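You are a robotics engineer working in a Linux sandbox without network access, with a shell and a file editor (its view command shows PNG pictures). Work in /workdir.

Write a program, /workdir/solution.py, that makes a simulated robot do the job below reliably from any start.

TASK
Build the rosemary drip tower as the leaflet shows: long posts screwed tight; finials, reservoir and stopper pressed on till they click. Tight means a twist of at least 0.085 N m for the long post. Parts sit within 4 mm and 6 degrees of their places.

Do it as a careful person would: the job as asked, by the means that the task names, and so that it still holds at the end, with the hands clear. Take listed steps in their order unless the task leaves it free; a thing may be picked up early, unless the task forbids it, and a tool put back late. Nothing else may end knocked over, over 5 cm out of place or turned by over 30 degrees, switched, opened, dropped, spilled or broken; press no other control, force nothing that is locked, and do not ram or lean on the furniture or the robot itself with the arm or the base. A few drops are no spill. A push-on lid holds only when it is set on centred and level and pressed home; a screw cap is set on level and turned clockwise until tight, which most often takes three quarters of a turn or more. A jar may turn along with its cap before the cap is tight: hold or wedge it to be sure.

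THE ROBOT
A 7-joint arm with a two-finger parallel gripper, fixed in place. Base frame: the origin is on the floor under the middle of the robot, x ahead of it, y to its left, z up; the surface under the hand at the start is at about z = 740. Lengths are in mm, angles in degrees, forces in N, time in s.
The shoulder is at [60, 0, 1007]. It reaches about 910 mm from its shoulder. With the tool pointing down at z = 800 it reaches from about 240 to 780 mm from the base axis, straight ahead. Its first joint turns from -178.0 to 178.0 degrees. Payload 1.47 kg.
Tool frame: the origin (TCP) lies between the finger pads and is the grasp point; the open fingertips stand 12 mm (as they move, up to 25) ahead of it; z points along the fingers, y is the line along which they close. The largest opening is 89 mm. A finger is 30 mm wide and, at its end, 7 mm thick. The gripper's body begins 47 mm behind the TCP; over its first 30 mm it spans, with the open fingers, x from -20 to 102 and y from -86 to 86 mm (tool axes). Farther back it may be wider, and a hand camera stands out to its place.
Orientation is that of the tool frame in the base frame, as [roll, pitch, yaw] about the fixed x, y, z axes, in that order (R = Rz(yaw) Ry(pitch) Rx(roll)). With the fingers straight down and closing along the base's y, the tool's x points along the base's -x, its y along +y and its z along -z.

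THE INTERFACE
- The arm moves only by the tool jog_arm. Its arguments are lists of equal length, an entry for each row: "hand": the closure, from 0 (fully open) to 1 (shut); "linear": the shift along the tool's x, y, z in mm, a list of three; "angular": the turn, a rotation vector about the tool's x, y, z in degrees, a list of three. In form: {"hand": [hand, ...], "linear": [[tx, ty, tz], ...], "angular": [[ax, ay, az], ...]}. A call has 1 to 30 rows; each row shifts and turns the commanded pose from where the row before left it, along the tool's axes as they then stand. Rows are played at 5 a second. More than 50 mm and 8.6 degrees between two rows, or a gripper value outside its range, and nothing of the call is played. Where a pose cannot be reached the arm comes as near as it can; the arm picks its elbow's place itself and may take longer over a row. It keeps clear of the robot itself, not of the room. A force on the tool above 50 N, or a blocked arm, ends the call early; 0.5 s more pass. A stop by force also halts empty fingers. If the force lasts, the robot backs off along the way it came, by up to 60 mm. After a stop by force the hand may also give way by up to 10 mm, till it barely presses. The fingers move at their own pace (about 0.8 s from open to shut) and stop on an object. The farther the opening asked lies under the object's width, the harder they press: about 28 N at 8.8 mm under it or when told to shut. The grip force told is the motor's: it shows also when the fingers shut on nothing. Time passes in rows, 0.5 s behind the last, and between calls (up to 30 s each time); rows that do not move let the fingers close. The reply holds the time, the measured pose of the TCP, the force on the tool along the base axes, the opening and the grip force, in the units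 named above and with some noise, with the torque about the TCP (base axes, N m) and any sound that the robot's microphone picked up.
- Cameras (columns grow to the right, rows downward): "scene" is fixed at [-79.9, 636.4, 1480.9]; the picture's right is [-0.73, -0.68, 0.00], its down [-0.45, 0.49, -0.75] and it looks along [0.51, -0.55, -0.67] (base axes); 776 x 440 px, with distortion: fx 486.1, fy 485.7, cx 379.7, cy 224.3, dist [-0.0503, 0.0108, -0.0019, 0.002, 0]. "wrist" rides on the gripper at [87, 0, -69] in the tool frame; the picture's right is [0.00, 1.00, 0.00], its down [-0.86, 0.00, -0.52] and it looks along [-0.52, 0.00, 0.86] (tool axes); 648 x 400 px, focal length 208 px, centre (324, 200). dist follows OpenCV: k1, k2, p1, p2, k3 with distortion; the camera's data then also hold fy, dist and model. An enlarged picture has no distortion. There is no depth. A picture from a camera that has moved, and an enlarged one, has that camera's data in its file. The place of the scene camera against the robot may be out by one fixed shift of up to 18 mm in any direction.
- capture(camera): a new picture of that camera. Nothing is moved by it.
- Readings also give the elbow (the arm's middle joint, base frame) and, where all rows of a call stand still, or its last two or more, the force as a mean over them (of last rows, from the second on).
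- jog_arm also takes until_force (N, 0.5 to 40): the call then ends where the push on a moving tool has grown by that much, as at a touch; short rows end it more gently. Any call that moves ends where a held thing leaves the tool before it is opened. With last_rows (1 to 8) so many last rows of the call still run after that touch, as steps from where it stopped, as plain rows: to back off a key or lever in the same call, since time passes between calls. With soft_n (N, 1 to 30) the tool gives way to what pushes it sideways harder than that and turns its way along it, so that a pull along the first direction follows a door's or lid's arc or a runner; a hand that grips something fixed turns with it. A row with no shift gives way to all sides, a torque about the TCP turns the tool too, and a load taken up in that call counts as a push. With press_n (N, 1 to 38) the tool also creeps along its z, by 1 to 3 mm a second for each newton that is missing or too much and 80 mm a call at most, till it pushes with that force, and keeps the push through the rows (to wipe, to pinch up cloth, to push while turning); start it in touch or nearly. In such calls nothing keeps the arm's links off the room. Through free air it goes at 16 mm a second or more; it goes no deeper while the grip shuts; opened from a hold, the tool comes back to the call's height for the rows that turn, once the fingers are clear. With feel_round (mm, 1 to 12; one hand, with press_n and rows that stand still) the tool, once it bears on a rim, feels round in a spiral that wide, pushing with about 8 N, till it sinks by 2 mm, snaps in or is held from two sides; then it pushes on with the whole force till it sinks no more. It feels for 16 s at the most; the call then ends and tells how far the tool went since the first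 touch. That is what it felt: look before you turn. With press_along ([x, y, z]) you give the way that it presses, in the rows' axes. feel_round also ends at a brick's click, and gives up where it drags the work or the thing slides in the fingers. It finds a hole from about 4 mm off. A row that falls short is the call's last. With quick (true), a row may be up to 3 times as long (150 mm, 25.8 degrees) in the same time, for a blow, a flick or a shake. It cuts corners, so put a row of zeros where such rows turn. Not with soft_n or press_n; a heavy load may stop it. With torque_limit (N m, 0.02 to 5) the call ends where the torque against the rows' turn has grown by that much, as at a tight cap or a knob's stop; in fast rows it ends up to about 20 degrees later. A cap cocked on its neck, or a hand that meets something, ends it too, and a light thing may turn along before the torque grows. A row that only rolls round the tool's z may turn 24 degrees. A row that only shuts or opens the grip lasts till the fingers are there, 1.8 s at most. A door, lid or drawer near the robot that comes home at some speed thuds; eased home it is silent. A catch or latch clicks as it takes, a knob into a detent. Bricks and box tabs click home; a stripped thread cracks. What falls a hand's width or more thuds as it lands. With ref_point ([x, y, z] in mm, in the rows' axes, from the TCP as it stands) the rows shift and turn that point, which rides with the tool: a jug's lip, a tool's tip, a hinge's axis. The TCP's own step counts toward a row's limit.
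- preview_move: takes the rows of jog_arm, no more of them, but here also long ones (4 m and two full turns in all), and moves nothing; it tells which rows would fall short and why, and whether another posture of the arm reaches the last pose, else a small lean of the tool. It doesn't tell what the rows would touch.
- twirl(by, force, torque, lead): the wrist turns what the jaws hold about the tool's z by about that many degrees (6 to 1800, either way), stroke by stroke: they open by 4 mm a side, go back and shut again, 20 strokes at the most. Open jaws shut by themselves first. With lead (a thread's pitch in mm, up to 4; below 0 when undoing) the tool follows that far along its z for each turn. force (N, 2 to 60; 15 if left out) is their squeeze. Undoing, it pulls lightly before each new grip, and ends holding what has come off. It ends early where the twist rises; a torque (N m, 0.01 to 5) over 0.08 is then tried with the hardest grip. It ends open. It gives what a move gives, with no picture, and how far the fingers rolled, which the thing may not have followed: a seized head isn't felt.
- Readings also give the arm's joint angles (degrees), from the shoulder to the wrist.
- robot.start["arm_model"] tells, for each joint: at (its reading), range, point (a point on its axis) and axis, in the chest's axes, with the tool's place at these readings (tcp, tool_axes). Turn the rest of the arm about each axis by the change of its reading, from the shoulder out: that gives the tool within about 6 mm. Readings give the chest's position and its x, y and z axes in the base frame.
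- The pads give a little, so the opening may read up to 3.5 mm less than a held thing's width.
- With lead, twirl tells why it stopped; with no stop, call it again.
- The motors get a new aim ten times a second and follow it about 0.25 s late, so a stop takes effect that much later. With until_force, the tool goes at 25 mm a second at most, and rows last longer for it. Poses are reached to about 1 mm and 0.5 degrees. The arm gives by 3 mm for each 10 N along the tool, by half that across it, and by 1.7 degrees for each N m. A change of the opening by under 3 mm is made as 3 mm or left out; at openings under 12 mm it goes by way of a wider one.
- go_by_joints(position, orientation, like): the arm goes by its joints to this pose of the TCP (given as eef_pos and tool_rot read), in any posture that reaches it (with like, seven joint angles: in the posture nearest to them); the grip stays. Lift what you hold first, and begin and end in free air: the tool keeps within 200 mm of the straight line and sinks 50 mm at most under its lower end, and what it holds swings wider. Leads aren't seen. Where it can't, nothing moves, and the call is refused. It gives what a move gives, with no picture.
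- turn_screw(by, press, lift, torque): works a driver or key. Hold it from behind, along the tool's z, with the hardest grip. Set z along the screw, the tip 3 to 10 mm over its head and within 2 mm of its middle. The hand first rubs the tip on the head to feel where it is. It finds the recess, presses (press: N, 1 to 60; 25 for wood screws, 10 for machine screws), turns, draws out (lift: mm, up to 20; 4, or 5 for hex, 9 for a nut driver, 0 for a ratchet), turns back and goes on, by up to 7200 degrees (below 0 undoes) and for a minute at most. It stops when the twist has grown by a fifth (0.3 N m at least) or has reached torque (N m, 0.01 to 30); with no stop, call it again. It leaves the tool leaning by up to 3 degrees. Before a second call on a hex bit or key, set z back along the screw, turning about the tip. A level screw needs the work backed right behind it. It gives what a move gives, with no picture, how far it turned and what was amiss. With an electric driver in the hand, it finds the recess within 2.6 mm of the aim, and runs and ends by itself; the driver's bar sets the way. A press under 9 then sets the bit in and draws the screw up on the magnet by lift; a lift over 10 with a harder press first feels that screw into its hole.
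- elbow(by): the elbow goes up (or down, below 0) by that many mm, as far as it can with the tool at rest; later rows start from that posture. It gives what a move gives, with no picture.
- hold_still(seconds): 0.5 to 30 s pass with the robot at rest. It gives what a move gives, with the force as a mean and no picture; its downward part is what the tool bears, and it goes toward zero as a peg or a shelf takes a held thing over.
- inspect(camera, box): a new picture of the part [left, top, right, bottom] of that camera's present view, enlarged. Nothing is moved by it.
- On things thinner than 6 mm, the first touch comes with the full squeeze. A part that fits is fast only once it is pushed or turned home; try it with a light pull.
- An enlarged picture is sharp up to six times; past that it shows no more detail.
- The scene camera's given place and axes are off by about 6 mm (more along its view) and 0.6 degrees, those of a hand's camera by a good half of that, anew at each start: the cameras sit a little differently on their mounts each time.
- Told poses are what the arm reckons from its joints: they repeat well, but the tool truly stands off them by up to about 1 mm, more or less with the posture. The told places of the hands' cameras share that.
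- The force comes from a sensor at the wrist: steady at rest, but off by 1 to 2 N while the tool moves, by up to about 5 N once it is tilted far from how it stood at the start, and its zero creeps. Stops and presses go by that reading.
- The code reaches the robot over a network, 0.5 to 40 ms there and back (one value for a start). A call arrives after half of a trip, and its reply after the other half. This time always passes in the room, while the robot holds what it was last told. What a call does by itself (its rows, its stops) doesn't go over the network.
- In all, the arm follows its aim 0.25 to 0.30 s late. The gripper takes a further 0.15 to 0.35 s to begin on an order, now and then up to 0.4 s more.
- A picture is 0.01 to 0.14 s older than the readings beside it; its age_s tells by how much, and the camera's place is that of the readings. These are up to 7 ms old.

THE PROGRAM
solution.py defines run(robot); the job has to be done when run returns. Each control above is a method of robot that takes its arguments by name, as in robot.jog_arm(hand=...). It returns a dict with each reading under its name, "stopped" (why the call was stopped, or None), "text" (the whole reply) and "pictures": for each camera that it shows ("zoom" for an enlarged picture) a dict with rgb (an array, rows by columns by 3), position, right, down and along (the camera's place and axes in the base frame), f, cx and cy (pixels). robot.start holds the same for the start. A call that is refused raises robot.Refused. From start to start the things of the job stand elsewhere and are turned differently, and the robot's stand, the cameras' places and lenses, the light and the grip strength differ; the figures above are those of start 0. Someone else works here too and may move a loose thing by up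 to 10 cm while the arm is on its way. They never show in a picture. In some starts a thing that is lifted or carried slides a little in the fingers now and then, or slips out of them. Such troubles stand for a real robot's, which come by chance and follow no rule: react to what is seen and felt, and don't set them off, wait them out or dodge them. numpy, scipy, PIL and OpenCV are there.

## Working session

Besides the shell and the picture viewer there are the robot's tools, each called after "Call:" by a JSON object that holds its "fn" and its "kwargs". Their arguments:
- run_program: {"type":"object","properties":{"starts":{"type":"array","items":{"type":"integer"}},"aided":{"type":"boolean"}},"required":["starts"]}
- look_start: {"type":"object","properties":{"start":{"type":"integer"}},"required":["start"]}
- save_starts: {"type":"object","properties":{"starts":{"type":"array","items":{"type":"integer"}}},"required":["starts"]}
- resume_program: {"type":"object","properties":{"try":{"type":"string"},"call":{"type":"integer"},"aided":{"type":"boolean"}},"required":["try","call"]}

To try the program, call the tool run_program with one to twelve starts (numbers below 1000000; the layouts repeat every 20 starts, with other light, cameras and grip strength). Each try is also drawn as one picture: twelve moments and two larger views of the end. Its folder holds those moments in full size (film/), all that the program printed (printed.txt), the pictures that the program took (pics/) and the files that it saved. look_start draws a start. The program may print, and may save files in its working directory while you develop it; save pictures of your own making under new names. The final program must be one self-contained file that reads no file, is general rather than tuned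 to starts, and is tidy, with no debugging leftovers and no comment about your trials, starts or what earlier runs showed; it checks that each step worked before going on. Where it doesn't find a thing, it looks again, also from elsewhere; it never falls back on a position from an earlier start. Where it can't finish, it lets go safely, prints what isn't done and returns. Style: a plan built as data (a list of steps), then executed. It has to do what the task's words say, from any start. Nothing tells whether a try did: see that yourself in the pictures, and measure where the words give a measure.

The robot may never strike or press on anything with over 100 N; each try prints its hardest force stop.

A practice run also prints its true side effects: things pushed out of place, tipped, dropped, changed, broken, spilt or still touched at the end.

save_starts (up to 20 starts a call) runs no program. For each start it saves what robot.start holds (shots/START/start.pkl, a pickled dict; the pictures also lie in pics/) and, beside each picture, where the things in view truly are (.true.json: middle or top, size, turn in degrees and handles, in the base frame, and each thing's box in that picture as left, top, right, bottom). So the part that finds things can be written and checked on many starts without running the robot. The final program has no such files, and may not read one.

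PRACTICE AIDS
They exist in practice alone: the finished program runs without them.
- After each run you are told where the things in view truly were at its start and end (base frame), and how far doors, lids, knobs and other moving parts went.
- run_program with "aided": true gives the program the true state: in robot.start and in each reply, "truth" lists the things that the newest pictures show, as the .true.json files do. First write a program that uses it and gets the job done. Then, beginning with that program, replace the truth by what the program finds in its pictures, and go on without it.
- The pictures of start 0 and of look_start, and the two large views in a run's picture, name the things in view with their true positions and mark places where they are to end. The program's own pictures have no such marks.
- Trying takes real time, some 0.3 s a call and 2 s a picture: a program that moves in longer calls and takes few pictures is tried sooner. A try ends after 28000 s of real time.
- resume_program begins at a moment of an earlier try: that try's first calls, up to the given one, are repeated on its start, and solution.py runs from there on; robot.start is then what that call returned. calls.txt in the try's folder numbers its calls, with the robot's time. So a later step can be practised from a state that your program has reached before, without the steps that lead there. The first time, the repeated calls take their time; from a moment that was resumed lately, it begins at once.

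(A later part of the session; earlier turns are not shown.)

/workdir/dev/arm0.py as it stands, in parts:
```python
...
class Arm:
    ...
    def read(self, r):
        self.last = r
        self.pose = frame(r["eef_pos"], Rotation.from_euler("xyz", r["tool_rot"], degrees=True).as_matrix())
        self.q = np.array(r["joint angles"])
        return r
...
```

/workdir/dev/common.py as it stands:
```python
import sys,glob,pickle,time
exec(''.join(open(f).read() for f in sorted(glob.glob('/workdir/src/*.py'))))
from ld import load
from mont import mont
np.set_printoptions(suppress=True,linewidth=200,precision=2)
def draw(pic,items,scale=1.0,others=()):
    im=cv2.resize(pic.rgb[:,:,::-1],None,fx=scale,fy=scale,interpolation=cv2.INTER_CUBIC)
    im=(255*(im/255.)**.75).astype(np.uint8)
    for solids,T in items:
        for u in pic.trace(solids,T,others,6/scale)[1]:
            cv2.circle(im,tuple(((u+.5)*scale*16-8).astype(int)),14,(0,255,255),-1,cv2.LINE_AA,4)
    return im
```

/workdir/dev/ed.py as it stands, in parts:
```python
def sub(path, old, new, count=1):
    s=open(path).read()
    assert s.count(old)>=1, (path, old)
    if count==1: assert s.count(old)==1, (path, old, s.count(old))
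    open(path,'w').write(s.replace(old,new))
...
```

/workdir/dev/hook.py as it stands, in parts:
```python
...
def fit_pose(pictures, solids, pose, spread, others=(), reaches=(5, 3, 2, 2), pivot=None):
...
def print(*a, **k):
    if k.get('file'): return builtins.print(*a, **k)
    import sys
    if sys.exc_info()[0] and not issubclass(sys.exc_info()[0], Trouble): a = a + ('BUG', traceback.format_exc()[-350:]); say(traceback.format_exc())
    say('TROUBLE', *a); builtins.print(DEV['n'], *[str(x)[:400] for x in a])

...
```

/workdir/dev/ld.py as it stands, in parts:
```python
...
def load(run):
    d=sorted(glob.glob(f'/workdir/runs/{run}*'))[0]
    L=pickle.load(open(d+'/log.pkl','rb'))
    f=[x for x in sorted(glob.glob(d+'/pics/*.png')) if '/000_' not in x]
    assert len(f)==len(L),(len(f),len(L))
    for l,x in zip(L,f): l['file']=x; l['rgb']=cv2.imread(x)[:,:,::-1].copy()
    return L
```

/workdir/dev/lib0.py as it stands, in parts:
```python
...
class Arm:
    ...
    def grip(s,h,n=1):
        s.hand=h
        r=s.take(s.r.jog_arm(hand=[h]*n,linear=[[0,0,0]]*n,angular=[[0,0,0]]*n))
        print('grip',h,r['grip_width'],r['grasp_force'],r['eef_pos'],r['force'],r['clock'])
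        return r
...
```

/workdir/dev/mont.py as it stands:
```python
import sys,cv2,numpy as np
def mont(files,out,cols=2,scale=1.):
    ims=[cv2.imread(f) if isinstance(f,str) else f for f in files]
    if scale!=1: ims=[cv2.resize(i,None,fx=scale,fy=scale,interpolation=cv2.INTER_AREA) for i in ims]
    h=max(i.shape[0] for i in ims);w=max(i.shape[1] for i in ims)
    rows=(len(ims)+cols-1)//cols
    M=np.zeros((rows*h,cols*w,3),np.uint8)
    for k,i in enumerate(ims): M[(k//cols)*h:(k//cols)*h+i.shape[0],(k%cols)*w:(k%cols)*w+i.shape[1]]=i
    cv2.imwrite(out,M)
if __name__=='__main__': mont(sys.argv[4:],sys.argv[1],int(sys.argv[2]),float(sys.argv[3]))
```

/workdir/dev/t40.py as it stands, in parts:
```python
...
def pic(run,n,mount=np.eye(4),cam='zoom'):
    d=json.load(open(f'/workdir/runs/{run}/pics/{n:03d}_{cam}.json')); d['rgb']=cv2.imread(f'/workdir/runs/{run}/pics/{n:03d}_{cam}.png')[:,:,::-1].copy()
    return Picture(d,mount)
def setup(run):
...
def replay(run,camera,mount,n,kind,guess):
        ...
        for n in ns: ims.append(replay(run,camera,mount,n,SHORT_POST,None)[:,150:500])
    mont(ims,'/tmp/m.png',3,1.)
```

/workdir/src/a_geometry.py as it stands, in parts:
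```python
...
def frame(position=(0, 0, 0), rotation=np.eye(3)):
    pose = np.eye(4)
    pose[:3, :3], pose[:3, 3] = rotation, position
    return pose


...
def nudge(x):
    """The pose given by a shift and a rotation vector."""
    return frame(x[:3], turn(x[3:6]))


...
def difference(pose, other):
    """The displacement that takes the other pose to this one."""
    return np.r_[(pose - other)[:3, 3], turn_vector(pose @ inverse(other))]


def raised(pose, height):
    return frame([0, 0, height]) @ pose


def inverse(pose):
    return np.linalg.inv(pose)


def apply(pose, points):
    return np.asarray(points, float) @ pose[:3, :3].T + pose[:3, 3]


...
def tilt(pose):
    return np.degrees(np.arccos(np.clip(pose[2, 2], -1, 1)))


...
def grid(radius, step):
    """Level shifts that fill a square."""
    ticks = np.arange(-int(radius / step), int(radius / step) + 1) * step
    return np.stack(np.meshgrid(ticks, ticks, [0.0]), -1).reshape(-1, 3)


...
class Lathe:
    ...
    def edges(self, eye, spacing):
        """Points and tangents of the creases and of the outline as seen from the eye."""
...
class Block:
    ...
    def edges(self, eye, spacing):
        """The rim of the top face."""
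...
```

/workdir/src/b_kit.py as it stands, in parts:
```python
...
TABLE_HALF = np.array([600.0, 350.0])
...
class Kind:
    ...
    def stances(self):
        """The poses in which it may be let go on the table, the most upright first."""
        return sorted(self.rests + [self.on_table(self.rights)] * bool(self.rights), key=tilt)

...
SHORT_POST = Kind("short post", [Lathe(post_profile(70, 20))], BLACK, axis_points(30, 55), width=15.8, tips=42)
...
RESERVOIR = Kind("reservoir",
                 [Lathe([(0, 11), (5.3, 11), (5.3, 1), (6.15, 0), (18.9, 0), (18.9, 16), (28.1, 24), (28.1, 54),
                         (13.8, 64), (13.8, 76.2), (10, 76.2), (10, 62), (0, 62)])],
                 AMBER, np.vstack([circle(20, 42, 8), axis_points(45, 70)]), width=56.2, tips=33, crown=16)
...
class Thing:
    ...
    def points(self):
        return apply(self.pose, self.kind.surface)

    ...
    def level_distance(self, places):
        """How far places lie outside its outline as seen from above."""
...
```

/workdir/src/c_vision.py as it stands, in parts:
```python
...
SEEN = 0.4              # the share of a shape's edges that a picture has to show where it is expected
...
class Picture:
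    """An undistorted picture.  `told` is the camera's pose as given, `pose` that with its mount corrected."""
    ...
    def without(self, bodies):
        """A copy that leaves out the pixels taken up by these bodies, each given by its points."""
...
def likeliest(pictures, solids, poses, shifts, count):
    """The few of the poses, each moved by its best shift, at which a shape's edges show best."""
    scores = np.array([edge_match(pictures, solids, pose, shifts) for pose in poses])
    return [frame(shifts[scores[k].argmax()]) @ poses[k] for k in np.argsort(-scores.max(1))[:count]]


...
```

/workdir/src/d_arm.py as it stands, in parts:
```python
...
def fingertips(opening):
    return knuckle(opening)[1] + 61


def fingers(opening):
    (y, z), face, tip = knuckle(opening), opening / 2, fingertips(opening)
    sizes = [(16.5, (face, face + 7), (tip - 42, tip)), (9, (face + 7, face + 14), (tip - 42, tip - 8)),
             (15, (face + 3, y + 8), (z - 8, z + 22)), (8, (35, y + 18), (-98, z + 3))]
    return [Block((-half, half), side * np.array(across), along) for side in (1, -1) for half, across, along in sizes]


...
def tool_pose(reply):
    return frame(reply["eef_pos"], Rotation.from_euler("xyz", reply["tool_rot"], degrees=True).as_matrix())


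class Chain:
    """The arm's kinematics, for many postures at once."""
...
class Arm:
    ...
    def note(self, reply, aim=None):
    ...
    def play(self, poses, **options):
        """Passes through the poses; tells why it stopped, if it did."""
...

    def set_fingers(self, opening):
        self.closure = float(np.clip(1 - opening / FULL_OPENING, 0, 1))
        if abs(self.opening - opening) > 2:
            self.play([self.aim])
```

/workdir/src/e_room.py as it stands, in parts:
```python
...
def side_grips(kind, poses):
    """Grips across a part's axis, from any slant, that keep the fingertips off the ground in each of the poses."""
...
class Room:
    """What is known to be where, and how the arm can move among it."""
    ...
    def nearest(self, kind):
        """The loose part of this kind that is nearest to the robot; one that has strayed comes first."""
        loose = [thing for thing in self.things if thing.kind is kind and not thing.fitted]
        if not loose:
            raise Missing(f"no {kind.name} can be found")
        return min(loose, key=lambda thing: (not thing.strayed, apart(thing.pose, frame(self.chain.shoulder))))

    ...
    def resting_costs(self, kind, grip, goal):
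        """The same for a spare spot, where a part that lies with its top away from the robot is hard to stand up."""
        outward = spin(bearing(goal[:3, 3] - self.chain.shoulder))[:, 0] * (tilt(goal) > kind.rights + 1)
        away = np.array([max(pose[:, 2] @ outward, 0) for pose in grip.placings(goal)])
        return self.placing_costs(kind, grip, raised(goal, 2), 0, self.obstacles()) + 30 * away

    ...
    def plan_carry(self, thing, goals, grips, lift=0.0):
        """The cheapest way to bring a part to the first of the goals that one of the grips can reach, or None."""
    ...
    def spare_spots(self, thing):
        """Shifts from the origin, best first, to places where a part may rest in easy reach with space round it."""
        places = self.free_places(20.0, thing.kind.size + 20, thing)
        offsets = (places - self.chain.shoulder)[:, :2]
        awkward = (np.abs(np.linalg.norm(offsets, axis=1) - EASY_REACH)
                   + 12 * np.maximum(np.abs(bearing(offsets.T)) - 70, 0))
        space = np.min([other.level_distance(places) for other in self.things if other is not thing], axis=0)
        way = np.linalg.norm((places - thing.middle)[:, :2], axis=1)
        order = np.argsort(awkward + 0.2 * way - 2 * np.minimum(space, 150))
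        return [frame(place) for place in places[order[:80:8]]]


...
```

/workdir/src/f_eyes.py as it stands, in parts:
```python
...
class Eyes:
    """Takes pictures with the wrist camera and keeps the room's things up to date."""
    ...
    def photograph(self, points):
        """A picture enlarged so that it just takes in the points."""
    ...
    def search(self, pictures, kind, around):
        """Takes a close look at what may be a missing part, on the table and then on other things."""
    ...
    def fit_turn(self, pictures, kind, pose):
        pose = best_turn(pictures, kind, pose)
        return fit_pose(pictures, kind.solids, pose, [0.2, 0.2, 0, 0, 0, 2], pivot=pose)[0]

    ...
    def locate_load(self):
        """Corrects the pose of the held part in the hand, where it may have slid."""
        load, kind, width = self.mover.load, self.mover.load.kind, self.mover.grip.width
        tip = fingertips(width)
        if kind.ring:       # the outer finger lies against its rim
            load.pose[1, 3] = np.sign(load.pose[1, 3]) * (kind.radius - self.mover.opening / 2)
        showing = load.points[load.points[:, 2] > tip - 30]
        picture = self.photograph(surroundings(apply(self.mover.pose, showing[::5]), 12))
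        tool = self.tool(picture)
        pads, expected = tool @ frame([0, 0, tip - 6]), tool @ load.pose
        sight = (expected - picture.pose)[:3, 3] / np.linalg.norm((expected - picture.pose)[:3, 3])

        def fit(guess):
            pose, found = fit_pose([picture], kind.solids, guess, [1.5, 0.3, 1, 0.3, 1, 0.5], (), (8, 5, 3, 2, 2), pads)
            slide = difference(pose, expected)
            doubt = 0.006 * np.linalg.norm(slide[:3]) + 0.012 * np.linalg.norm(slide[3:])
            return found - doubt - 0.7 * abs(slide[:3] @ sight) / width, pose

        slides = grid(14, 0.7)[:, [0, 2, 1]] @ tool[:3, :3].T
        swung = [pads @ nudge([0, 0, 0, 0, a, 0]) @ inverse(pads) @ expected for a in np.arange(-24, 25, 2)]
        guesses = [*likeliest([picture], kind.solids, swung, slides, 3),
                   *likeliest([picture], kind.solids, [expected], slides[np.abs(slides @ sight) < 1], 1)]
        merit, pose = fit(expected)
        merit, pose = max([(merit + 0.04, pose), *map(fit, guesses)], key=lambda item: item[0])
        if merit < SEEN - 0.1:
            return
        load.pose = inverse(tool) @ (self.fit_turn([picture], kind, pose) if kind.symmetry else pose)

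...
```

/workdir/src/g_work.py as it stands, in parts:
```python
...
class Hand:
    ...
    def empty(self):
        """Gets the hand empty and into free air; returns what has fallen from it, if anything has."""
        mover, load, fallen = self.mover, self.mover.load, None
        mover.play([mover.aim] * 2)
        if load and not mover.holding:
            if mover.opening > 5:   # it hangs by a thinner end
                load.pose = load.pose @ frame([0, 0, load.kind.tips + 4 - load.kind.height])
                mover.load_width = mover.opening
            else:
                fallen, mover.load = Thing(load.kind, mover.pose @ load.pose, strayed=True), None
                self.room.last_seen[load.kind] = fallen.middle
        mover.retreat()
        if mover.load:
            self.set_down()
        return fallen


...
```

```bash
cd /workdir/dev; ls ../runs/031_start64/pics | grep png | sed 's/_zoom.png//' | tr '\n' ' ' | grep -o "2[5-9][0-9] .* 46[0-9]"; ls ../runs/031_start67/pics | grep png | sed 's/_zoom.png//' | tr '\n' ' ' | grep -o "2[7-9][0-9] .* 45[0-9]"; cat > t41.py <<'E'
from t40 import *
for run,ns in (('031_start64',sys.argv[1].split(',')),('031_start67',sys.argv[2].split(','))):
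    st=pickle.load(open('/workdir/shots/0/start.pkl','rb'))
    camera=inverse(tool_pose(st))@Picture(st['pictures']['wrist']).told
    for n in ns:
        T=pic(run,int(n)).told@inverse(camera); print(run,n,T[:3,3],'lean %.1f'%(180-tilt(T)))
E
python3 t41.py 316,324,325,414,417,430,437 291,299,300,401,404,417,424
```

```text
252 259 260 270 274 281 282 292 296 303 304 311 316 324 325 414 417 425 427 430 437 438 445 450 457 458 469
270 277 278 287 291 299 300 401 404 411 414 417 424 425 432 435 443 444 451 454
031_start64 316 [466.46 201.29 887.63] lean 0.2
031_start64 324 [ 495.05  -65.48 1020.21] lean 0.2
031_start64 325 [ 495.27  -65.48 1020.5 ] lean 0.2
031_start64 414 [ 494.87  -66.11 1020.16] lean 0.4
031_start64 417 [ 518.22 -239.43  881.42] lean 0.4
031_start64 430 [ 517.53 -238.34  881.36] lean 0.2
031_start64 437 [ 496.89  -65.7  1021.78] lean 0.2
031_start67 291 [238.7  613.21 886.96] lean 0.2
031_start67 299 [ 510.16  437.89 1020.43] lean 0.2
031_start67 300 [ 509.79  438.32 1020.68] lean 0.2
031_start67 401 [ 510.87  437.15 1020.68] lean 0.6
031_start67 404 [545.56 160.91 881.62] lean 0.9
031_start67 417 [545.41 160.79 881.28] lean 0.2
031_start67 424 [ 511.65  437.87 1020.78] lean 0.2
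```

```bash
cd /workdir/dev; cat > t42.py <<'E'
from t40 import *
ims=[]
for run,ns in (('031_start64',(303,437,457)),('031_start67',(424,443))):
    camera,mount=setup(run)
    for n in ns: ims.append(replay(run,camera,mount,n,SHORT_POST,None)[:,150:500])
mont(ims,'/tmp/m.png',5,.7)
E
python3 t42.py
```

```text
031_start64 mount [-3.92 -1.25  1.39  0.02 -0.16  0.23] 0.8831934
303 tool tilt 0.1 slide [-0.21  0.21  0.83 -0.06 -0.08 -0.  ]
437 tool tilt 0.2 slide [-0.24  0.26  0.42 -0.11 -0.28 -0.  ]
457 tool tilt 0.0 slide [ 0.29 -0.1   0.24  0.32 -0.08  0.  ]
031_start67 mount [ 1.74 -2.15  0.21  0.21  0.28 -0.06] 0.8029403
424 tool tilt 0.2 slide [ 0.61  0.1   0.06 -0.04  0.02  0.  ]
443 tool tilt 0.2 slide [ 0.9   0.03  0.44 -0.01  0.6   0.  ]
```

View /tmp/m.png

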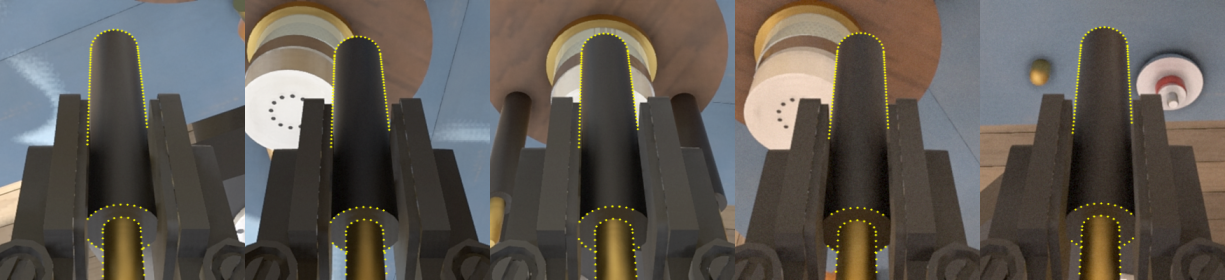

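```bash
cd /workdir/dev; cat ld.py; sed -n 200,260p ../src/c_vision.py | grep -n -A22 "def likeliest"; grep -n -A8 "^def difference\|^def grid\|^def displaced" ../src/a_geometry.py; python3 - <<'E'
import pickle
L=pickle.load(open('/workdir/runs/030_start57/log.pkl','rb'))
for l in L:
    if l['n']==184:
        print({k:(v if k not in('things','truth','fits') else len(v)) for k,v in l.items()}); print([t for t in l['truth'] if 'cup' in t['name']])
E
```

```text
import pickle,glob,cv2,numpy as np,json
def load(run):
    d=sorted(glob.glob(f'/workdir/runs/{run}*'))[0]
    L=pickle.load(open(d+'/log.pkl','rb'))
    f=[x for x in sorted(glob.glob(d+'/pics/*.png')) if '/000_' not in x]
    assert len(f)==len(L),(len(f),len(L))
    for l,x in zip(L,f): l['file']=x; l['rgb']=cv2.imread(x)[:,:,::-1].copy()
    return L
7:def likeliest(pictures, solids, poses, shifts, count):
8-    """The few of the poses, each moved by its best shift, at which a shape's edges show best."""
9-    scores = np.array([edge_match(pictures, solids, pose, shifts) for pose in poses])
10-    return [frame(shifts[scores[k].argmax()]) @ poses[k] for k in np.argsort(-scores.max(1))[:count]]
11-
12-
13-def tinted_places(pictures, places):
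14-    """The places above which something other than the table shows."""
15-    points = places[:, None] + np.vstack([circle(r, TABLE_TOP + h, 3) for r, h in ((3, 10), (18, 12), (10, 35))])
16-    tinted, views = 0, 0.1
17-    for picture in pictures:
18-        column, row, seen = picture.lookup(points)
19-        tinted, views = tinted + (seen * (picture.colour[row, column, 0] < -0.12)).sum(1), views + seen.sum(1)
20-    return places[tinted / views > 0.15]
21-
22-
23-def candidates(pictures, kind, rests, places):
24-    """Scores and poses, best first, at which a part in one of these resting poses may be."""
25-    found = []
26-    for rest in rests:
27-        colours = colour_match(pictures, kind, rest, places)
28-        for _ in range(20 if lies(rest) else 55):
29-            if colours.max(initial=0) > 0.25:
46:def displaced(pose, x):
47-    """The pose shifted and turned about its own origin, along the axes of its parent frame."""
48-    return frame(pose[:3, 3] + x[:3], turn(x[3:6]) @ pose[:3, :3])
49-
50-
51:def difference(pose, other):
52-    """The displacement that takes the other pose to this one."""
53-    return np.r_[(pose - other)[:3, 3], turn_vector(pose @ inverse(other))]
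54-
55-
56-def raised(pose, height):
57-    return frame([0, 0, height]) @ pose
58-
59-
--
90:def grid(radius, step):
91-    """Level shifts that fill a square."""
92-    ticks = np.arange(-int(radius / step), int(radius / step) + 1) * step
93-    return np.stack(np.meshgrid(ticks, ticks, [0.0]), -1).reshape(-1, 3)
94-
95-
96-def cube(radius, step):
97-    """Shifts that fill a cube."""
98-    ticks = np.arange(-int(radius / step), int(radius / step) + 1) * step
{'n': 184, 'position': array([ 360.5,  500.3, 1049.6]), 'right': array([ 0.89969412, -0.43651745,  0.00173555]), 'down': array([-0.37395046, -0.76867576,  0.51893991]), 'along': array([-0.22519225, -0.46753619, -0.85480896]), 'f': 555.8, 'cx': np.float64(344.0), 'cy': np.float64(112.0), 'mount': array([[ 9.99992543e-01, -3.69431196e-03, -1.12525276e-03,
         1.63690203e+00],
       [ 3.68773382e-03,  9.99976421e-01, -5.79294781e-03,
         2.39117949e+00],
       [ 1.14662718e-03,  5.78875498e-03,  9.99982588e-01,
         6.26943402e+00],
       [ 0.00000000e+00,  0.00000000e+00,  0.00000000e+00,
         1.00000000e+00]]), 'tool': array([[ 4.37606983e-01,  8.99165564e-01,  1.19013605e-03,
         3.22282523e+02],
       [ 8.99161367e-01, -4.37599767e-01, -3.90890115e-03,
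         4.22246081e+02],
       [-2.99394605e-03,  2.78068680e-03, -9.99991652e-01,
         9.80359043e+02],
       [ 0.00000000e+00,  0.00000000e+00,  0.00000000e+00,
         1.00000000e+00]]), 'w': 48.4, 'truth': 16, 'things': 22, 'load': ('infusion cup', array([[ 2.62188779e-01,  9.65015025e-01, -1.74532837e-03,
         1.41682832e-01],
       [ 9.65016494e-01, -2.62189179e-01, -1.22623006e-16,
        -3.14996974e-01],
       [-4.57606211e-04, -1.68427066e-03, -9.99998477e-01,
         6.69961945e+01],
       [ 0.00000000e+00,  0.00000000e+00,  0.00000000e+00,
         1.00000000e+00]])), 'fits': 5, 'found': [('fit', np.float32(0.29881832)), ('fit', np.float32(0.91397035)), ('fit', np.float32(0.61303174)), ('fit', np.float32(0.91318274)), ('fit', np.float32(0.9140143))]}
[{'name': 'infusion cup', 'centre': [323.0, 422.0, 938.0], 'size': [58.0, 58.0, 60.0], 'yaw': 30.0, 'tilt': 0, 'foot_top_z': [908.0, 968.0]}]
```

```bash
cd /workdir/dev; cat > t43.py <<'E'
# old vs new locate_load on logged aided pictures; optional synthetic slide
from common import *
from types import SimpleNamespace as NS
import importlib, multiprocessing as mp
kinds={k.name:k for k in list(globals().values()) if isinstance(k,Kind)}
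exec(open('ll_new.py').read())
st=pickle.load(open('/workdir/shots/0/start.pkl','rb'))
def cases(run):
    L=pickle.load(open(run+'/log.pkl','rb'))
    f=[x for x in sorted(glob.glob(run+'/pics/*.png')) if '/000_' not in x][-len(L):]
    for l,x in zip(L,f):
        if l['load'] and any(a=='fit' for a,_ in l.get('found',[])) and l['truth']:
            kind=kinds[l['load'][0]]; t=Thing(kind,l['tool']@l['load'][1])
            T=[(np.linalg.norm(np.array(y['centre'])-t.middle),y['centre'],y['tilt']) for y in l['truth'] if kind.name.split()[-1] in y['name']]
            if T and min(T)[0]<25: yield run.split('/')[-1],{k:v for k,v in l.items() if k not in('things','truth','fits')},x,min(T)[1:]
def one(job):
    (run,l,x,(c,tl)),s,fns=job
    d=dict(l); d['rgb']=cv2.imread(x)[:,:,::-1].copy(); kind=kinds[l['load'][0]]; out=[]
    for fn in fns:
        p=Picture(d,l['mount']); e=Eyes.__new__(Eyes); e.tool=lambda p:l['tool']
        p=p.without(apply(l['tool'],b.corners) for b in fingers(l['w'])); e.photograph=lambda pts:p
        pose=inverse(l['tool'])@raised(l['tool']@l['load'][1],s)
        e.mover=NS(load=Thing(kind,pose),grip=NS(width=l['w']+.2),opening=l['w'],pose=l['tool'])
        (Eyes.locate_load if fn=='old' else globals()[fn])(e)
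        t=Thing(kind,l['tool']@e.mover.load.pose); out.append(np.r_[t.middle-c,tilt(t.pose)-tl])
    return run,l['n'],kind.name,Thing(kind,l['tool']@l['load'][1]).middle-c,out
if __name__=='__main__':
    s,every,fns=float(sys.argv[1]),int(sys.argv[2]),sys.argv[3].split(',')
    C=[c for r in sys.argv[4:] for run in sorted(glob.glob('/workdir/runs/'+r)) for c in cases(run)][::every]
    with mp.Pool(2) as P: R=P.map(one,[(c,s,fns) for c in C])
    pickle.dump(R,open('/tmp/t43.pkl','wb'))
    for name in kinds:
        E=np.array([r[4] for r in R if r[2]==name])
        if len(E): print(name.ljust(13),len(E),' | '.join('%s xy %.2f max %.1f z %.2f max %.1f bad %d'%(f,np.hypot(*E[:,k,:2].T).mean(),np.hypot(*E[:,k,:2].T).max(),np.abs(E[:,k,2]).mean(),np.abs(E[:,k,2]).max(),((np.hypot(*E[:,k,:2].T)>2.2)|(np.abs(E[:,k,2])>2.5)).sum()) for k,f in enumerate(fns)))
E
cat > ll_new.py <<'E'
def new(self):
    load, kind, width = self.mover.load, self.mover.load.kind, self.mover.grip.width
    tip = fingertips(width)
    if kind.ring:       # the outer finger lies against its rim
        load.pose[1, 3] = np.sign(load.pose[1, 3]) * (kind.radius - self.mover.opening / 2)
    showing = load.points[load.points[:, 2] > tip - 30]
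    picture = self.photograph(None)
    tool = self.tool(picture)
    pads, expected = tool @ frame([0, 0, tip - 6]), tool @ load.pose

    def fit(guess):
        pose, found = fit_pose([picture], kind.solids, guess, [1.5, 0.3, 1, 0.3, 1, 0.5], (), (8, 5, 3, 2, 2), pads)
        slide = difference(pose @ inverse(expected) @ pads, pads)
        doubt = 0.004 * np.linalg.norm(slide[:3]) + 0.012 * np.linalg.norm(slide[3:])
        return found - doubt - np.hypot(*slide[:2]) / width, pose

    slides = grid(14, 0.7)[:, [0, 2, 1]] @ tool[:3, :3].T
    sinkings = np.linspace([0, 0, 8], [0, 0, -32], 58) @ tool[:3, [0, 2]] @ tool[:3, [0, 2]].T
    swung = [pads @ nudge([0, 0, 0, 0, a, 0]) @ inverse(pads) @ expected for a in np.arange(-24, 25, 2)]
    guesses = [*likeliest([picture], kind.solids, swung, slides, 3),
               *likeliest([picture], kind.solids, swung, sinkings, 2)]
    merit, pose = fit(expected)
    merit, pose = max([(merit + 0.04, pose), *map(fit, guesses)], key=lambda item: item[0])
    if merit < SEEN - 0.1:
        return
    load.pose = inverse(tool) @ (self.fit_turn([picture], kind, pose) if kind.symmetry else pose)
E
export OMP_NUM_THREADS=1 OPENBLAS_NUM_THREADS=1; time python3 t43.py 0 1 old,new '030_*' '032_*'
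```

```text
ring shelf    33 old xy 0.84 max 2.8 z 0.42 max 1.0 bad 2 | new xy 0.84 max 2.8 z 0.42 max 1.0 bad 2
long post     32 old xy 0.88 max 2.6 z 0.42 max 3.0 bad 3 | new xy 0.99 max 3.8 z 0.49 max 3.0 bad 4
short post    45 old xy 0.83 max 1.9 z 0.37 max 1.3 bad 0 | new xy 0.86 max 2.0 z 0.43 max 1.5 bad 0
drip dish     23 old xy 0.73 max 2.5 z 0.32 max 0.9 bad 1 | new xy 0.73 max 2.5 z 0.32 max 0.9 bad 1
carafe        15 old xy 0.73 max 1.6 z 0.38 max 0.9 bad 0 | new xy 0.73 max 1.6 z 0.38 max 0.9 bad 0
infusion cup  17 old xy 0.88 max 2.6 z 0.39 max 1.1 bad 2 | new xy 0.88 max 2.6 z 0.39 max 1.1 bad 2
steel filter  17 old xy 0.79 max 2.5 z 0.33 max 1.3 bad 2 | new xy 0.79 max 2.5 z 0.33 max 1.3 bad 2
rosemary pod  15 old xy 0.80 max 2.0 z 0.47 max 0.8 bad 0 | new xy 0.80 max 2.0 z 0.47 max 0.8 bad 0
spreader lid  15 old xy 0.71 max 2.4 z 0.48 max 1.0 bad 1 | new xy 0.82 max 4.0 z 0.70 max 4.3 bad 1
finial        16 old xy 1.00 max 2.1 z 0.94 max 1.6 bad 0 | new xy 1.22 max 3.5 z 1.14 max 2.3 bad 2
drip valve    15 old xy 0.71 max 2.7 z 0.41 max 1.1 bad 1 | new xy 0.72 max 2.8 z 0.41 max 1.1 bad 1
real	1m58.626s
user	3m48.084s
sys	0m3.379s
```

```bash
cd /workdir/dev; cat > t44.py <<'E'
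import pickle,numpy as np
np.set_printoptions(suppress=True,linewidth=200,precision=1)
R=pickle.load(open('/tmp/t43.pkl','rb'))
for run in sorted({r[0] for r in R}):
    print(run[4:],np.median([r[4][0][:3] for r in R if r[0]==run],0),end='; ')
print()
for r in R:
    m=np.median([q[4][0][:3] for q in R if q[0]==r[0]],0)
    if any(np.linalg.norm(o[:3]-m)>2 for o in r[4]): print(r[0],r[1],r[2],'prior',r[3]-m,*[o-np.r_[m,0] for o in r[4]])
E
python3 t44.py; export OMP_NUM_THREADS=1 OPENBLAS_NUM_THREADS=1; cp /tmp/t43.pkl /tmp/t43_0.pkl; for s in 5 12; do python3 t43.py $s 2 old,new '030_*' '032_*'; done
```

```text
start41 [0.4 0.9 0.3]; start42 [-0.6 -0.4 -0.2]; start44 [ 0.7 -0.2  0.4]; start45 [-0.7  0.5 -0.3]; start46 [-0.7  0.1 -0.2]; start48 [ 0.  -0.1 -0.3]; start50 [-0.1  0.3 -0. ]; start52 [-0.9  0.1 -0.7]; start54 [-0.2  0.1  0.2]; start55 [-2.3  0.2 -0.5]; start56 [0.2 0.4 0.2]; start57 [-0.2  0.6  0.3]; start61 [0.2 0.1 0.5]; start64 [ 0.3  0.2 -0.1]; start67 [ 0.2 -0.4  0.1]; 
030_start44 430 finial prior [ 1.4 -0.1  0.4] [ 1.  -0.3  1.2  0.2] [ 1.7 -0.4  1.9  1.8]
030_start55 425 spreader lid prior [-0.9 -2.  -0.2] [-0.1  0.2 -0.5  0.5] [-1.3 -2.1 -3.8  6.2]
032_start64 425 finial prior [ 1.8 -0.5  0.6] [ 0.7 -0.1  1.4  0.2] [ 1.6 -0.2  2.2  1.8]
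032_start67 85 long post prior [-0.5 -1.2  2.4] [-0.8 -0.1  3.   4.3] [-0.8 -0.1  3.   4.3]
032_start67 89 long post prior [-2.5 -1.8  2. ] [ 0.1 -0.6  0.7  0.2] [-2.9 -2.2  1.4 -3.7]
ring shelf    17 old xy 0.86 max 2.9 z 0.38 max 1.2 bad 1 | new xy 0.86 max 2.9 z 0.38 max 1.2 bad 1
long post     16 old xy 1.62 max 3.7 z 5.07 max 7.3 bad 16 | new xy 1.34 max 2.8 z 2.29 max 7.0 bad 7
short post    23 old xy 1.13 max 3.7 z 2.70 max 5.4 bad 12 | new xy 0.98 max 2.1 z 1.29 max 5.2 bad 4
drip dish     12 old xy 0.69 max 2.5 z 0.27 max 0.7 bad 1 | new xy 0.71 max 2.6 z 0.28 max 0.7 bad 1
carafe        7 old xy 0.62 max 1.1 z 0.27 max 0.8 bad 0 | new xy 0.61 max 1.1 z 0.34 max 0.9 bad 0
infusion cup  8 old xy 0.91 max 2.2 z 0.40 max 1.0 bad 0 | new xy 0.93 max 2.2 z 0.43 max 1.1 bad 1
steel filter  8 old xy 0.74 max 2.4 z 0.35 max 1.1 bad 1 | new xy 0.74 max 2.5 z 0.36 max 1.3 bad 1
rosemary pod  8 old xy 1.05 max 2.1 z 1.62 max 5.1 bad 2 | new xy 0.93 max 2.0 z 1.14 max 5.1 bad 1
spreader lid  7 old xy 0.62 max 1.3 z 0.53 max 1.0 bad 0 | new xy 0.63 max 1.3 z 0.53 max 1.0 bad 0
finial        8 old xy 1.71 max 4.8 z 2.09 max 5.1 bad 1 | new xy 1.81 max 4.7 z 2.03 max 5.4 bad 4
drip valve    8 old xy 0.56 max 1.0 z 0.32 max 0.7 bad 0 | new xy 0.55 max 0.9 z 0.36 max 0.7 bad 0
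ring shelf    17 old xy 0.86 max 2.9 z 0.37 max 1.1 bad 1 | new xy 0.86 max 2.9 z 0.37 max 1.1 bad 1
long post     16 old xy 1.10 max 2.7 z 12.25 max 14.5 bad 16 | new xy 1.12 max 2.7 z 10.09 max 14.5 bad 13
short post    23 old xy 1.55 max 6.1 z 12.29 max 15.2 bad 23 | new xy 0.97 max 2.2 z 3.53 max 12.4 bad 6
drip dish     12 old xy 0.75 max 2.5 z 1.78 max 18.1 bad 2 | new xy 0.71 max 2.6 z 0.28 max 0.9 bad 1
carafe        7 old xy 0.58 max 1.1 z 0.40 max 1.0 bad 0 | new xy 0.61 max 1.1 z 0.33 max 0.9 bad 0
infusion cup  8 old xy 0.97 max 2.2 z 2.65 max 18.0 bad 2 | new xy 0.93 max 2.2 z 0.44 max 1.1 bad 1
steel filter  8 old xy 0.72 max 2.4 z 0.36 max 1.2 bad 1 | new xy 0.73 max 2.4 z 0.35 max 1.2 bad 1
rosemary pod  8 old xy 1.18 max 2.6 z 10.65 max 14.3 bad 7 | new xy 1.04 max 1.9 z 2.05 max 12.1 bad 1
spreader lid  7 old xy 0.61 max 1.3 z 0.50 max 1.0 bad 0 | new xy 0.62 max 1.3 z 0.53 max 1.0 bad 0
finial        8 old xy 3.84 max 7.2 z 8.15 max 13.3 bad 7 | new xy 1.49 max 2.8 z 3.92 max 13.3 bad 2
drip valve    8 old xy 0.54 max 0.9 z 0.34 max 0.8 bad 0 | new xy 0.54 max 0.9 z 0.35 max 0.8 bad 0
```

```bash
cd /workdir/runs; python3 - <<'E'
import glob,re,collections,numpy as np
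D=collections.defaultdict(list)
for f in sorted(glob.glob('02[6-9]_*/dev.txt')+glob.glob('03*/dev.txt')):
    k=None;S=[]
    for l in open(f):
        if ' plan ' in l and 'cost' in l: k=l.split('plan ')[1].split(' (')[0]; S=[]
        elif re.search(r'\] short ',l): S.append(float(l.split()[-1]))
        elif ('STATE' in l or 'TROUBLE' in l) and k and S:
            D[k].append((f[:11],int(l[1:4]),S,'TROUBLE' in l)); S=[]
for k,v in D.items():
    print(k,len(v),'pecks>1: %d'%sum(len(x[2])>3 for x in v))
    if k in('long post','short post','rosemary pod','finial','stopper'):
        print('   first', np.round(np.percentile([x[2][0] for x in v],[1,10,50,90,99]),1))
        for x in v:
            if len(x[2])>4 or x[3]: print('    ',x[0],x[1],x[2][:9],x[3])
E
```

```text
long post 151 pecks>1: 0
   first [ 2.9  3.4  3.9  4.5 10.2]
     026_start12 155 [21.1] True
drip dish 50 pecks>1: 0
carafe 49 pecks>1: 0
ring shelf 99 pecks>1: 5
infusion cup 51 pecks>1: 8
steel filter 49 pecks>1: 1
rosemary pod 49 pecks>1: 0
   first [-0.4 -0.1  0.4  1.4 24.5]
spreader lid 49 pecks>1: 0
short post 147 pecks>1: 0
   first [-0.6 -0.2  0.3 10.6 12.9]
finial 139 pecks>1: 0
   first [0.9 1.4 2.  2.5 3.1]
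drip valve 45 pecks>1: 0
reservoir 44 pecks>1: 0
stopper 44 pecks>1: 0
   first [0.7 1.4 1.9 2.2 2.5]
```

```bash
cd /workdir/dev; cat > ll_new.py <<'E'
def make(lin, bonus, k, both, rot=0.012):
  def new(self):
    load, kind, width = self.mover.load, self.mover.load.kind, self.mover.grip.width
    tip = fingertips(width)
    if kind.ring:       # the outer finger lies against its rim
        load.pose[1, 3] = np.sign(load.pose[1, 3]) * (kind.radius - self.mover.opening / 2)
    picture = self.photograph(None)
    tool = self.tool(picture)
    pads, expected = tool @ frame([0, 0, tip - 6]), tool @ load.pose
    sight = (expected - picture.pose)[:3, 3] / np.linalg.norm((expected - picture.pose)[:3, 3])

    def fit(guess):
        pose, found = fit_pose([picture], kind.solids, guess, [1.5, 0.3, 1, 0.3, 1, 0.5], (), (8, 5, 3, 2, 2), pads)
        slide = difference(pose, expected)
        unseen = k * np.hypot(*slide[:2])
        if both: unseen = min(unseen, 0.7 * abs(slide[:3] @ sight))
        doubt = 0.006 * np.hypot(*slide[:2]) + (lin if slide[2] < 0 else 0.006) * abs(slide[2]) + rot * np.linalg.norm(slide[3:])
        return found - doubt - unseen / width, pose

    slides = grid(14, 0.7)[:, [0, 2, 1]] @ tool[:3, :3].T
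    sinkings = np.linspace([0, 0, 0], [0, 0, -32], 47) @ tool[:3, [0, 2]] @ tool[:3, [0, 2]].T
    sinkings = np.vstack([sinkings + d * tool[:3, 0] for d in (-0.7, 0, 0.7)])
    swung = [pads @ nudge([0, 0, 0, 0, a, 0]) @ inverse(pads) @ expected for a in np.arange(-24, 25, 2)]
    guesses = [*likeliest([picture], kind.solids, swung, slides, 3),
               *likeliest([picture], kind.solids, [expected], slides[np.abs(slides @ sight) < 1], 1),
               *likeliest([picture], kind.solids, [expected], sinkings, 1)]
    merit, pose = fit(expected)
    merit, pose = max([(merit + bonus, pose), *map(fit, guesses)], key=lambda item: item[0])
    if merit < SEEN - 0.1:
        return
    load.pose = inverse(tool) @ (self.fit_turn([picture], kind, pose) if kind.symmetry else pose)
  return new
A=make(0.004,0.04,1.0,True); B=make(0.001,0.04,1.0,True); C_=make(0.001,0.04,1.0,False)
E
sed -i 's/for c in cases(run)\]\[::every\]/for c in cases(run) if c[1]["load"][0] in os.environ.get("K",",".join(kinds))][::every]/; s/^import importlib,/import os,/' t43.py
export OMP_NUM_THREADS=1 OPENBLAS_NUM_THREADS=1 K="long post,short post,rosemary pod,finial,spreader lid"; for s in 0 6 15; do echo slide $s; python3 t43.py $s $((s?2:1)) old,A,B,C_ '030_*' '032_*' | sed 's/ xy//g'; [ $s = 0 ] && python3 t44.py | tail -n +2; done
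```

```text
slide 0
long post     32 old 0.88 max 2.6 z 0.42 max 3.0 bad 3 | A 0.88 max 2.6 z 0.42 max 3.0 bad 3 | B 0.88 max 2.6 z 0.42 max 3.0 bad 3 | C_ 0.97 max 3.8 z 0.45 max 3.0 bad 4
short post    45 old 0.83 max 1.9 z 0.37 max 1.3 bad 0 | A 0.86 max 2.1 z 0.42 max 1.5 bad 0 | B 0.86 max 2.1 z 0.42 max 1.5 bad 0 | C_ 0.86 max 2.1 z 0.42 max 1.5 bad 0
rosemary pod  15 old 0.80 max 2.0 z 0.47 max 0.8 bad 0 | A 0.80 max 2.0 z 0.47 max 0.8 bad 0 | B 0.80 max 2.0 z 0.47 max 0.8 bad 0 | C_ 0.80 max 2.0 z 0.47 max 0.8 bad 0
spreader lid  15 old 0.71 max 2.4 z 0.48 max 1.0 bad 1 | A 0.71 max 2.4 z 0.48 max 1.0 bad 1 | B 0.71 max 2.4 z 0.48 max 1.0 bad 1 | C_ 0.71 max 2.4 z 0.48 max 1.0 bad 1
finial        16 old 1.00 max 2.1 z 0.94 max 1.6 bad 0 | A 0.99 max 2.1 z 0.97 max 1.6 bad 0 | B 0.99 max 2.1 z 0.97 max 1.6 bad 0 | C_ 1.02 max 2.5 z 1.04 max 2.3 bad 1
030_start44 430 finial prior [ 1.3 -0.1  0.2] [ 0.9 -0.3  1.1  0.2] [ 0.8 -0.2  0.9  0.3] [ 0.8 -0.2  0.9  0.3] [ 1.7 -0.4  1.8  1.9]
030_start45 282 short post prior [-1.1 -0.2  0.7] [-0.3 -0.   0.4  0.3] [-1.1 -1.4 -1.4  0.7] [-1.1 -1.4 -1.4  0.7] [-1.1 -1.4 -1.4  0.7]
032_start67 85 long post prior [-0.4 -1.2  1.9] [-0.7 -0.   2.5  4.3] [-0.7 -0.   2.5  4.3] [-0.7 -0.   2.5  4.3] [-0.7 -0.   2.5  4.3]
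032_start67 89 long post prior [-2.4 -1.7  1.5] [ 0.2 -0.6  0.2  0.2] [ 0.2 -0.6  0.2  0.2] [ 0.2 -0.6  0.2  0.2] [-2.8 -2.2  1.  -3.7]
slide 6
long post     16 old 2.26 max 9.4 z 6.52 max 10.7 bad 16 | A 1.25 max 3.4 z 1.18 max 6.1 bad 4 | B 1.27 max 3.4 z 0.89 max 6.1 bad 3 | C_ 1.27 max 3.4 z 0.89 max 6.1 bad 3
short post    20 old 1.03 max 2.0 z 4.60 max 6.5 bad 15 | A 0.94 max 2.0 z 0.75 max 6.5 bad 1 | B 0.91 max 1.5 z 0.45 max 1.2 bad 0 | C_ 0.91 max 1.5 z 0.45 max 1.2 bad 0
rosemary pod  5 old 1.09 max 1.2 z 0.39 max 1.0 bad 0 | A 1.08 max 1.3 z 0.40 max 0.9 bad 0 | B 1.08 max 1.3 z 0.40 max 0.9 bad 0 | C_ 1.08 max 1.3 z 0.40 max 0.9 bad 0
spreader lid  10 old 0.62 max 2.2 z 0.53 max 1.0 bad 0 | A 0.61 max 2.2 z 0.51 max 1.0 bad 0 | B 0.63 max 2.4 z 0.54 max 1.0 bad 1 | C_ 0.63 max 2.4 z 0.54 max 1.0 bad 1
finial        11 old 2.02 max 5.7 z 2.51 max 5.9 bad 4 | A 0.98 max 2.3 z 1.11 max 2.2 bad 1 | B 0.98 max 2.3 z 1.11 max 2.2 bad 1 | C_ 0.98 max 2.3 z 1.11 max 2.2 bad 1
slide 15
long post     16 old 1.20 max 2.9 z 15.20 max 17.5 bad 16 | A 1.23 max 2.9 z 11.64 max 17.5 bad 12 | B 1.26 max 3.2 z 7.84 max 15.8 bad 9 | C_ 1.38 max 3.4 z 4.37 max 15.7 bad 6
short post    20 old 1.67 max 6.5 z 15.00 max 19.0 bad 20 | A 1.00 max 1.8 z 1.87 max 15.5 bad 2 | B 0.99 max 1.7 z 1.16 max 15.5 bad 1 | C_ 0.99 max 1.7 z 1.16 max 15.5 bad 1
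rosemary pod  5 old 1.38 max 2.2 z 15.23 max 15.5 bad 5 | A 1.04 max 1.3 z 0.35 max 0.8 bad 0 | B 1.04 max 1.3 z 0.35 max 0.8 bad 0 | C_ 1.04 max 1.3 z 0.35 max 0.8 bad 0
spreader lid  10 old 0.80 max 3.6 z 3.44 max 16.4 bad 2 | A 0.65 max 2.4 z 0.58 max 1.1 bad 1 | B 0.65 max 2.4 z 0.58 max 1.1 bad 1 | C_ 0.65 max 2.4 z 0.58 max 1.1 bad 1
finial        11 old 1.87 max 6.7 z 14.58 max 16.3 bad 11 | A 0.98 max 2.3 z 1.01 max 2.3 bad 1 | B 0.98 max 2.3 z 1.01 max 2.3 bad 1 | C_ 0.98 max 2.3 z 1.01 max 2.3 bad 1
```

```bash
cd /workdir/dev; cat ed.py | head -20; cp -r ../src ../src_031; python3 - <<'E'
from ed import *
sub(F,'''            slide = difference(pose, expected)
            doubt = 0.006 * np.linalg.norm(slide[:3]) + 0.012 * np.linalg.norm(slide[3:])
            return found - doubt - 0.7 * abs(slide[:3] @ sight) / width, pose

        slides = grid(14, 0.7)[:, [0, 2, 1]] @ tool[:3, :3].T
        swung = [pads @ nudge([0, 0, 0, 0, a, 0]) @ inverse(pads) @ expected for a in np.arange(-24, 25, 2)]
        guesses = [*likeliest([picture], kind.solids, swung, slides, 3),
                   *likeliest([picture], kind.solids, [expected], slides[np.abs(slides @ sight) < 1], 1)]
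''','''            slide, swing = np.split(difference(pose, expected), 2)
            level = np.hypot(*slide[:2])
            doubt = 0.006 * (level + max(slide[2], -slide[2] / 6)) + 0.012 * np.linalg.norm(swing)
            return found - doubt - min(level, 0.7 * abs(slide @ sight)) / width, pose

        slides, far_slides = (grid(reach, 0.7)[:, [0, 2, 1]] @ tool[:3, :3].T for reach in (14, 32))
        downward = far_slides[(np.hypot(*far_slides[:, :2].T) < 1) & (far_slides[:, 2] < 1)]
        swung = [pads @ nudge([0, 0, 0, 0, a, 0]) @ inverse(pads) @ expected for a in np.arange(-24, 25, 2)]
        guesses = [*likeliest([picture], kind.solids, swung, slides, 3),
                   *likeliest([picture], kind.solids, [expected], slides[np.abs(slides @ sight) < 1], 1),
                   *likeliest([picture], kind.solids, [expected], downward, 1)]
''')
sub(F,'''"""Corrects the pose of the held part in the hand, where it may have slid."""''','''"""Corrects the pose of the held part in the hand, where it may have slid, most likely straight down."""''')
sub(D,'''    def set_fingers(self, opening):''','''    def settle(self):
        """Waits till the fingers are at rest."""
        self.note(self.robot.hold_still(seconds=1), self.aim)

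    def set_fingers(self, opening):''')
sub(G,"        mover.play([mover.aim] * 2)\n","        mover.settle()\n")
sub(R,'''        """Shifts from the origin, best first, to places where a part may rest in easy reach with space round it."""''','''        """Shifts from the origin, best first, to resting places in easy reach, far from other things and the edges."""''')
sub(R,'''        space = np.min([other.level_distance(places) for other in self.things if other is not thing], axis=0)
''','''        inset = (TABLE_HALF - np.abs(apply(inverse(self.table), places)[:, :2])).min(1)
        space = np.min([other.level_distance(places) for other in self.things if other is not thing] + [inset], axis=0)
''')
E
cat > t45.py <<'E'
# offline: where the reservoir (and anything else) would be staged
from common import *
kinds={k.name:k for k in list(globals().values()) if isinstance(k,Kind)}
seen=set()
for d in sorted(glob.glob('/workdir/runs/030_*')+glob.glob('/workdir/runs/02[678]_*'),reverse=True):
    lay=int(d.split('start')[1])%20
    S=pickle.load(open(d+'/states.pkl','rb'))
    sts=[s for s in S.values() if sum(t[3] is not None for t in s['things'])==19]
    if lay in seen or not sts: continue
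    seen.add(lay); st=sts[0]; room=Room(Chain(st['start']),st['table'])
    room.things=[Thing(kinds[k],p,f) for k,p,f,name in st['things']]
    thing=room.nearest(RESERVOIR); kind=thing.kind; spots=room.spare_spots(thing)[:4]; t0=time.time()
    c=room.plan_carry(thing,[s@kind.stances[0] for s in spots],side_grips(kind,[thing.pose,kind.stances[0]]))
    P=np.array([s[:3,3] for s in spots]); ins=(TABLE_HALF-np.abs(apply(inverse(room.table),P)[:,:2])).min(1)
    ok=c and [int(np.isfinite(room.resting_costs(kind,c.grip,s@kind.stances[0])).any()) for s in spots]
    print(lay,'inset',ins.round(0),'reach',np.linalg.norm((P-room.chain.shoulder)[:,:2],axis=1).round(0),'space',np.min([o.level_distance(P) for o in room.things if o is not thing],0).round(0),c and round(c.cost),ok,flush=True)
E
python3 t45.py; python3 t40.py
```

```text
def sub(path, old, new, count=1):
    s=open(path).read()
    assert s.count(old)>=1, (path, old)
    if count==1: assert s.count(old)==1, (path, old, s.count(old))
    open(path,'w').write(s.replace(old,new))
def between(path, a, b, new):
    s=open(path).read(); i=s.index(a); j=s.index(b,i) if b else len(s)
    open(path,'w').write(s[:i]+new+s[j:])
A,B,C,D,R,F,G,H=['/workdir/src/'+n for n in 'a_geometry.py b_kit.py c_vision.py d_arm.py e_room.py f_eyes.py g_work.py h_plan.py'.split()]
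17 inset [150. 150. 170. 150.] reach [503. 429. 531. 452.] space [150. 159. 142. 136.] 13 [1, 1, 1, 1]
16 inset [150. 130. 150. 170.] reach [507. 498. 500. 557.] space [146. 190. 117. 220.] 12 [1, 1, 1, 1]
15 inset [170. 150. 210. 130.] reach [502. 504. 547. 457.] space [172. 137. 152. 166.] 12 [1, 1, 1, 1]
14 inset [150. 150. 210. 270.] reach [521. 547. 569. 528.] space [158. 195. 147. 100.] 13 [1, 1, 1, 1]
12 inset [230. 210. 230. 190.] reach [502. 475. 492. 473.] space [180. 163. 138. 139.] 11 [1, 1, 1, 1]
10 inset [150. 130. 190. 210.] reach [523. 515. 577. 595.] space [154. 146. 157. 171.] 11 [0, 1, 1, 1]
8 inset [150. 150. 130. 170.] reach [495. 475. 437. 500.] space [124. 126. 130. 105.] None None
6 inset [170. 150. 170. 150.] reach [493. 484. 458. 495.] space [121. 134. 112. 128.] 17 [1, 1, 1, 1]
5 inset [270. 270. 290. 270.] reach [500. 507. 498. 514.] space [147. 135. 121. 125.] 21 [1, 1, 1, 1]
4 inset [170. 210. 230. 210.] reach [499. 515. 543. 503.] space [150. 142. 168. 124.] 20 [1, 1, 1, 1]
2 inset [210. 230. 130. 130.] reach [494. 518. 417. 407.] space [126. 112. 134. 126.] 13 [1, 1, 0, 1]
1 inset [150. 170. 190. 110.] reach [543. 583. 588. 511.] space [150. 193. 182. 146.] 17 [1, 1, 1, 1]
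13 inset [150. 170. 150. 150.] reach [500. 488. 535. 462.] space [226. 181. 264. 178.] 13 [1, 1, 1, 1]
9 inset [210. 230. 150. 210.] reach [503. 498. 507. 479.] space [243. 201. 303. 198.] 11 [0, 1, 1, 1]
3 inset [210. 190. 230. 270.] reach [504. 501. 554. 560.] space [150. 131. 146. 153.] 12 [1, 1, 1, 1]
0 inset [150. 130. 130. 180.] reach [518. 490. 522. 574.] space [149. 131. 170. 151.] 15 [1, 1, 1, 1]
7 inset [150. 130. 130. 210.] reach [516. 508. 541. 578.] space [157. 185. 131. 152.] 11 [1, 1, 1, 1]
18 inset [210. 210. 170. 290.] reach [525. 532. 488. 579.] space [144. 139. 124. 140.] 16 [1, 1, 1, 1]
11 inset [210. 190. 150. 210.] reach [499. 480. 489. 531.] space [158. 159. 153. 156.] 17 [1, 1, 1, 1]
19 inset [110.  90.  90. 150.] reach [507. 500. 507. 557.] space [110. 155. 102. 110.] 12 [1, 1, 1, 1]
031_start64 mount [-3.92 -1.25  1.39  0.02 -0.16  0.23] 0.8831934
324 tool tilt 0.2 slide [-0.48  0.49 19.7  -0.22  0.11 -0.01]
414 tool tilt 0.4 slide [-2.16 -0.39 18.83  0.48 -1.16  0.01]
417 tool tilt 0.4 slide [-2.12 -0.38 18.7   0.5  -1.26  0.01]
031_start67 mount [ 1.74 -2.15  0.21  0.21  0.28 -0.06] 0.8029403
299 tool tilt 0.2 slide [ 0.26  0.22 14.75 -0.19  0.06  0.  ]
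401 tool tilt 0.6 slide [-0.53 -0.05 15.48  0.07  0.23 -0.  ]
404 tool tilt 0.9 slide [ 0.17 -0.16 14.31  0.17 -0.23  0.  ]
```

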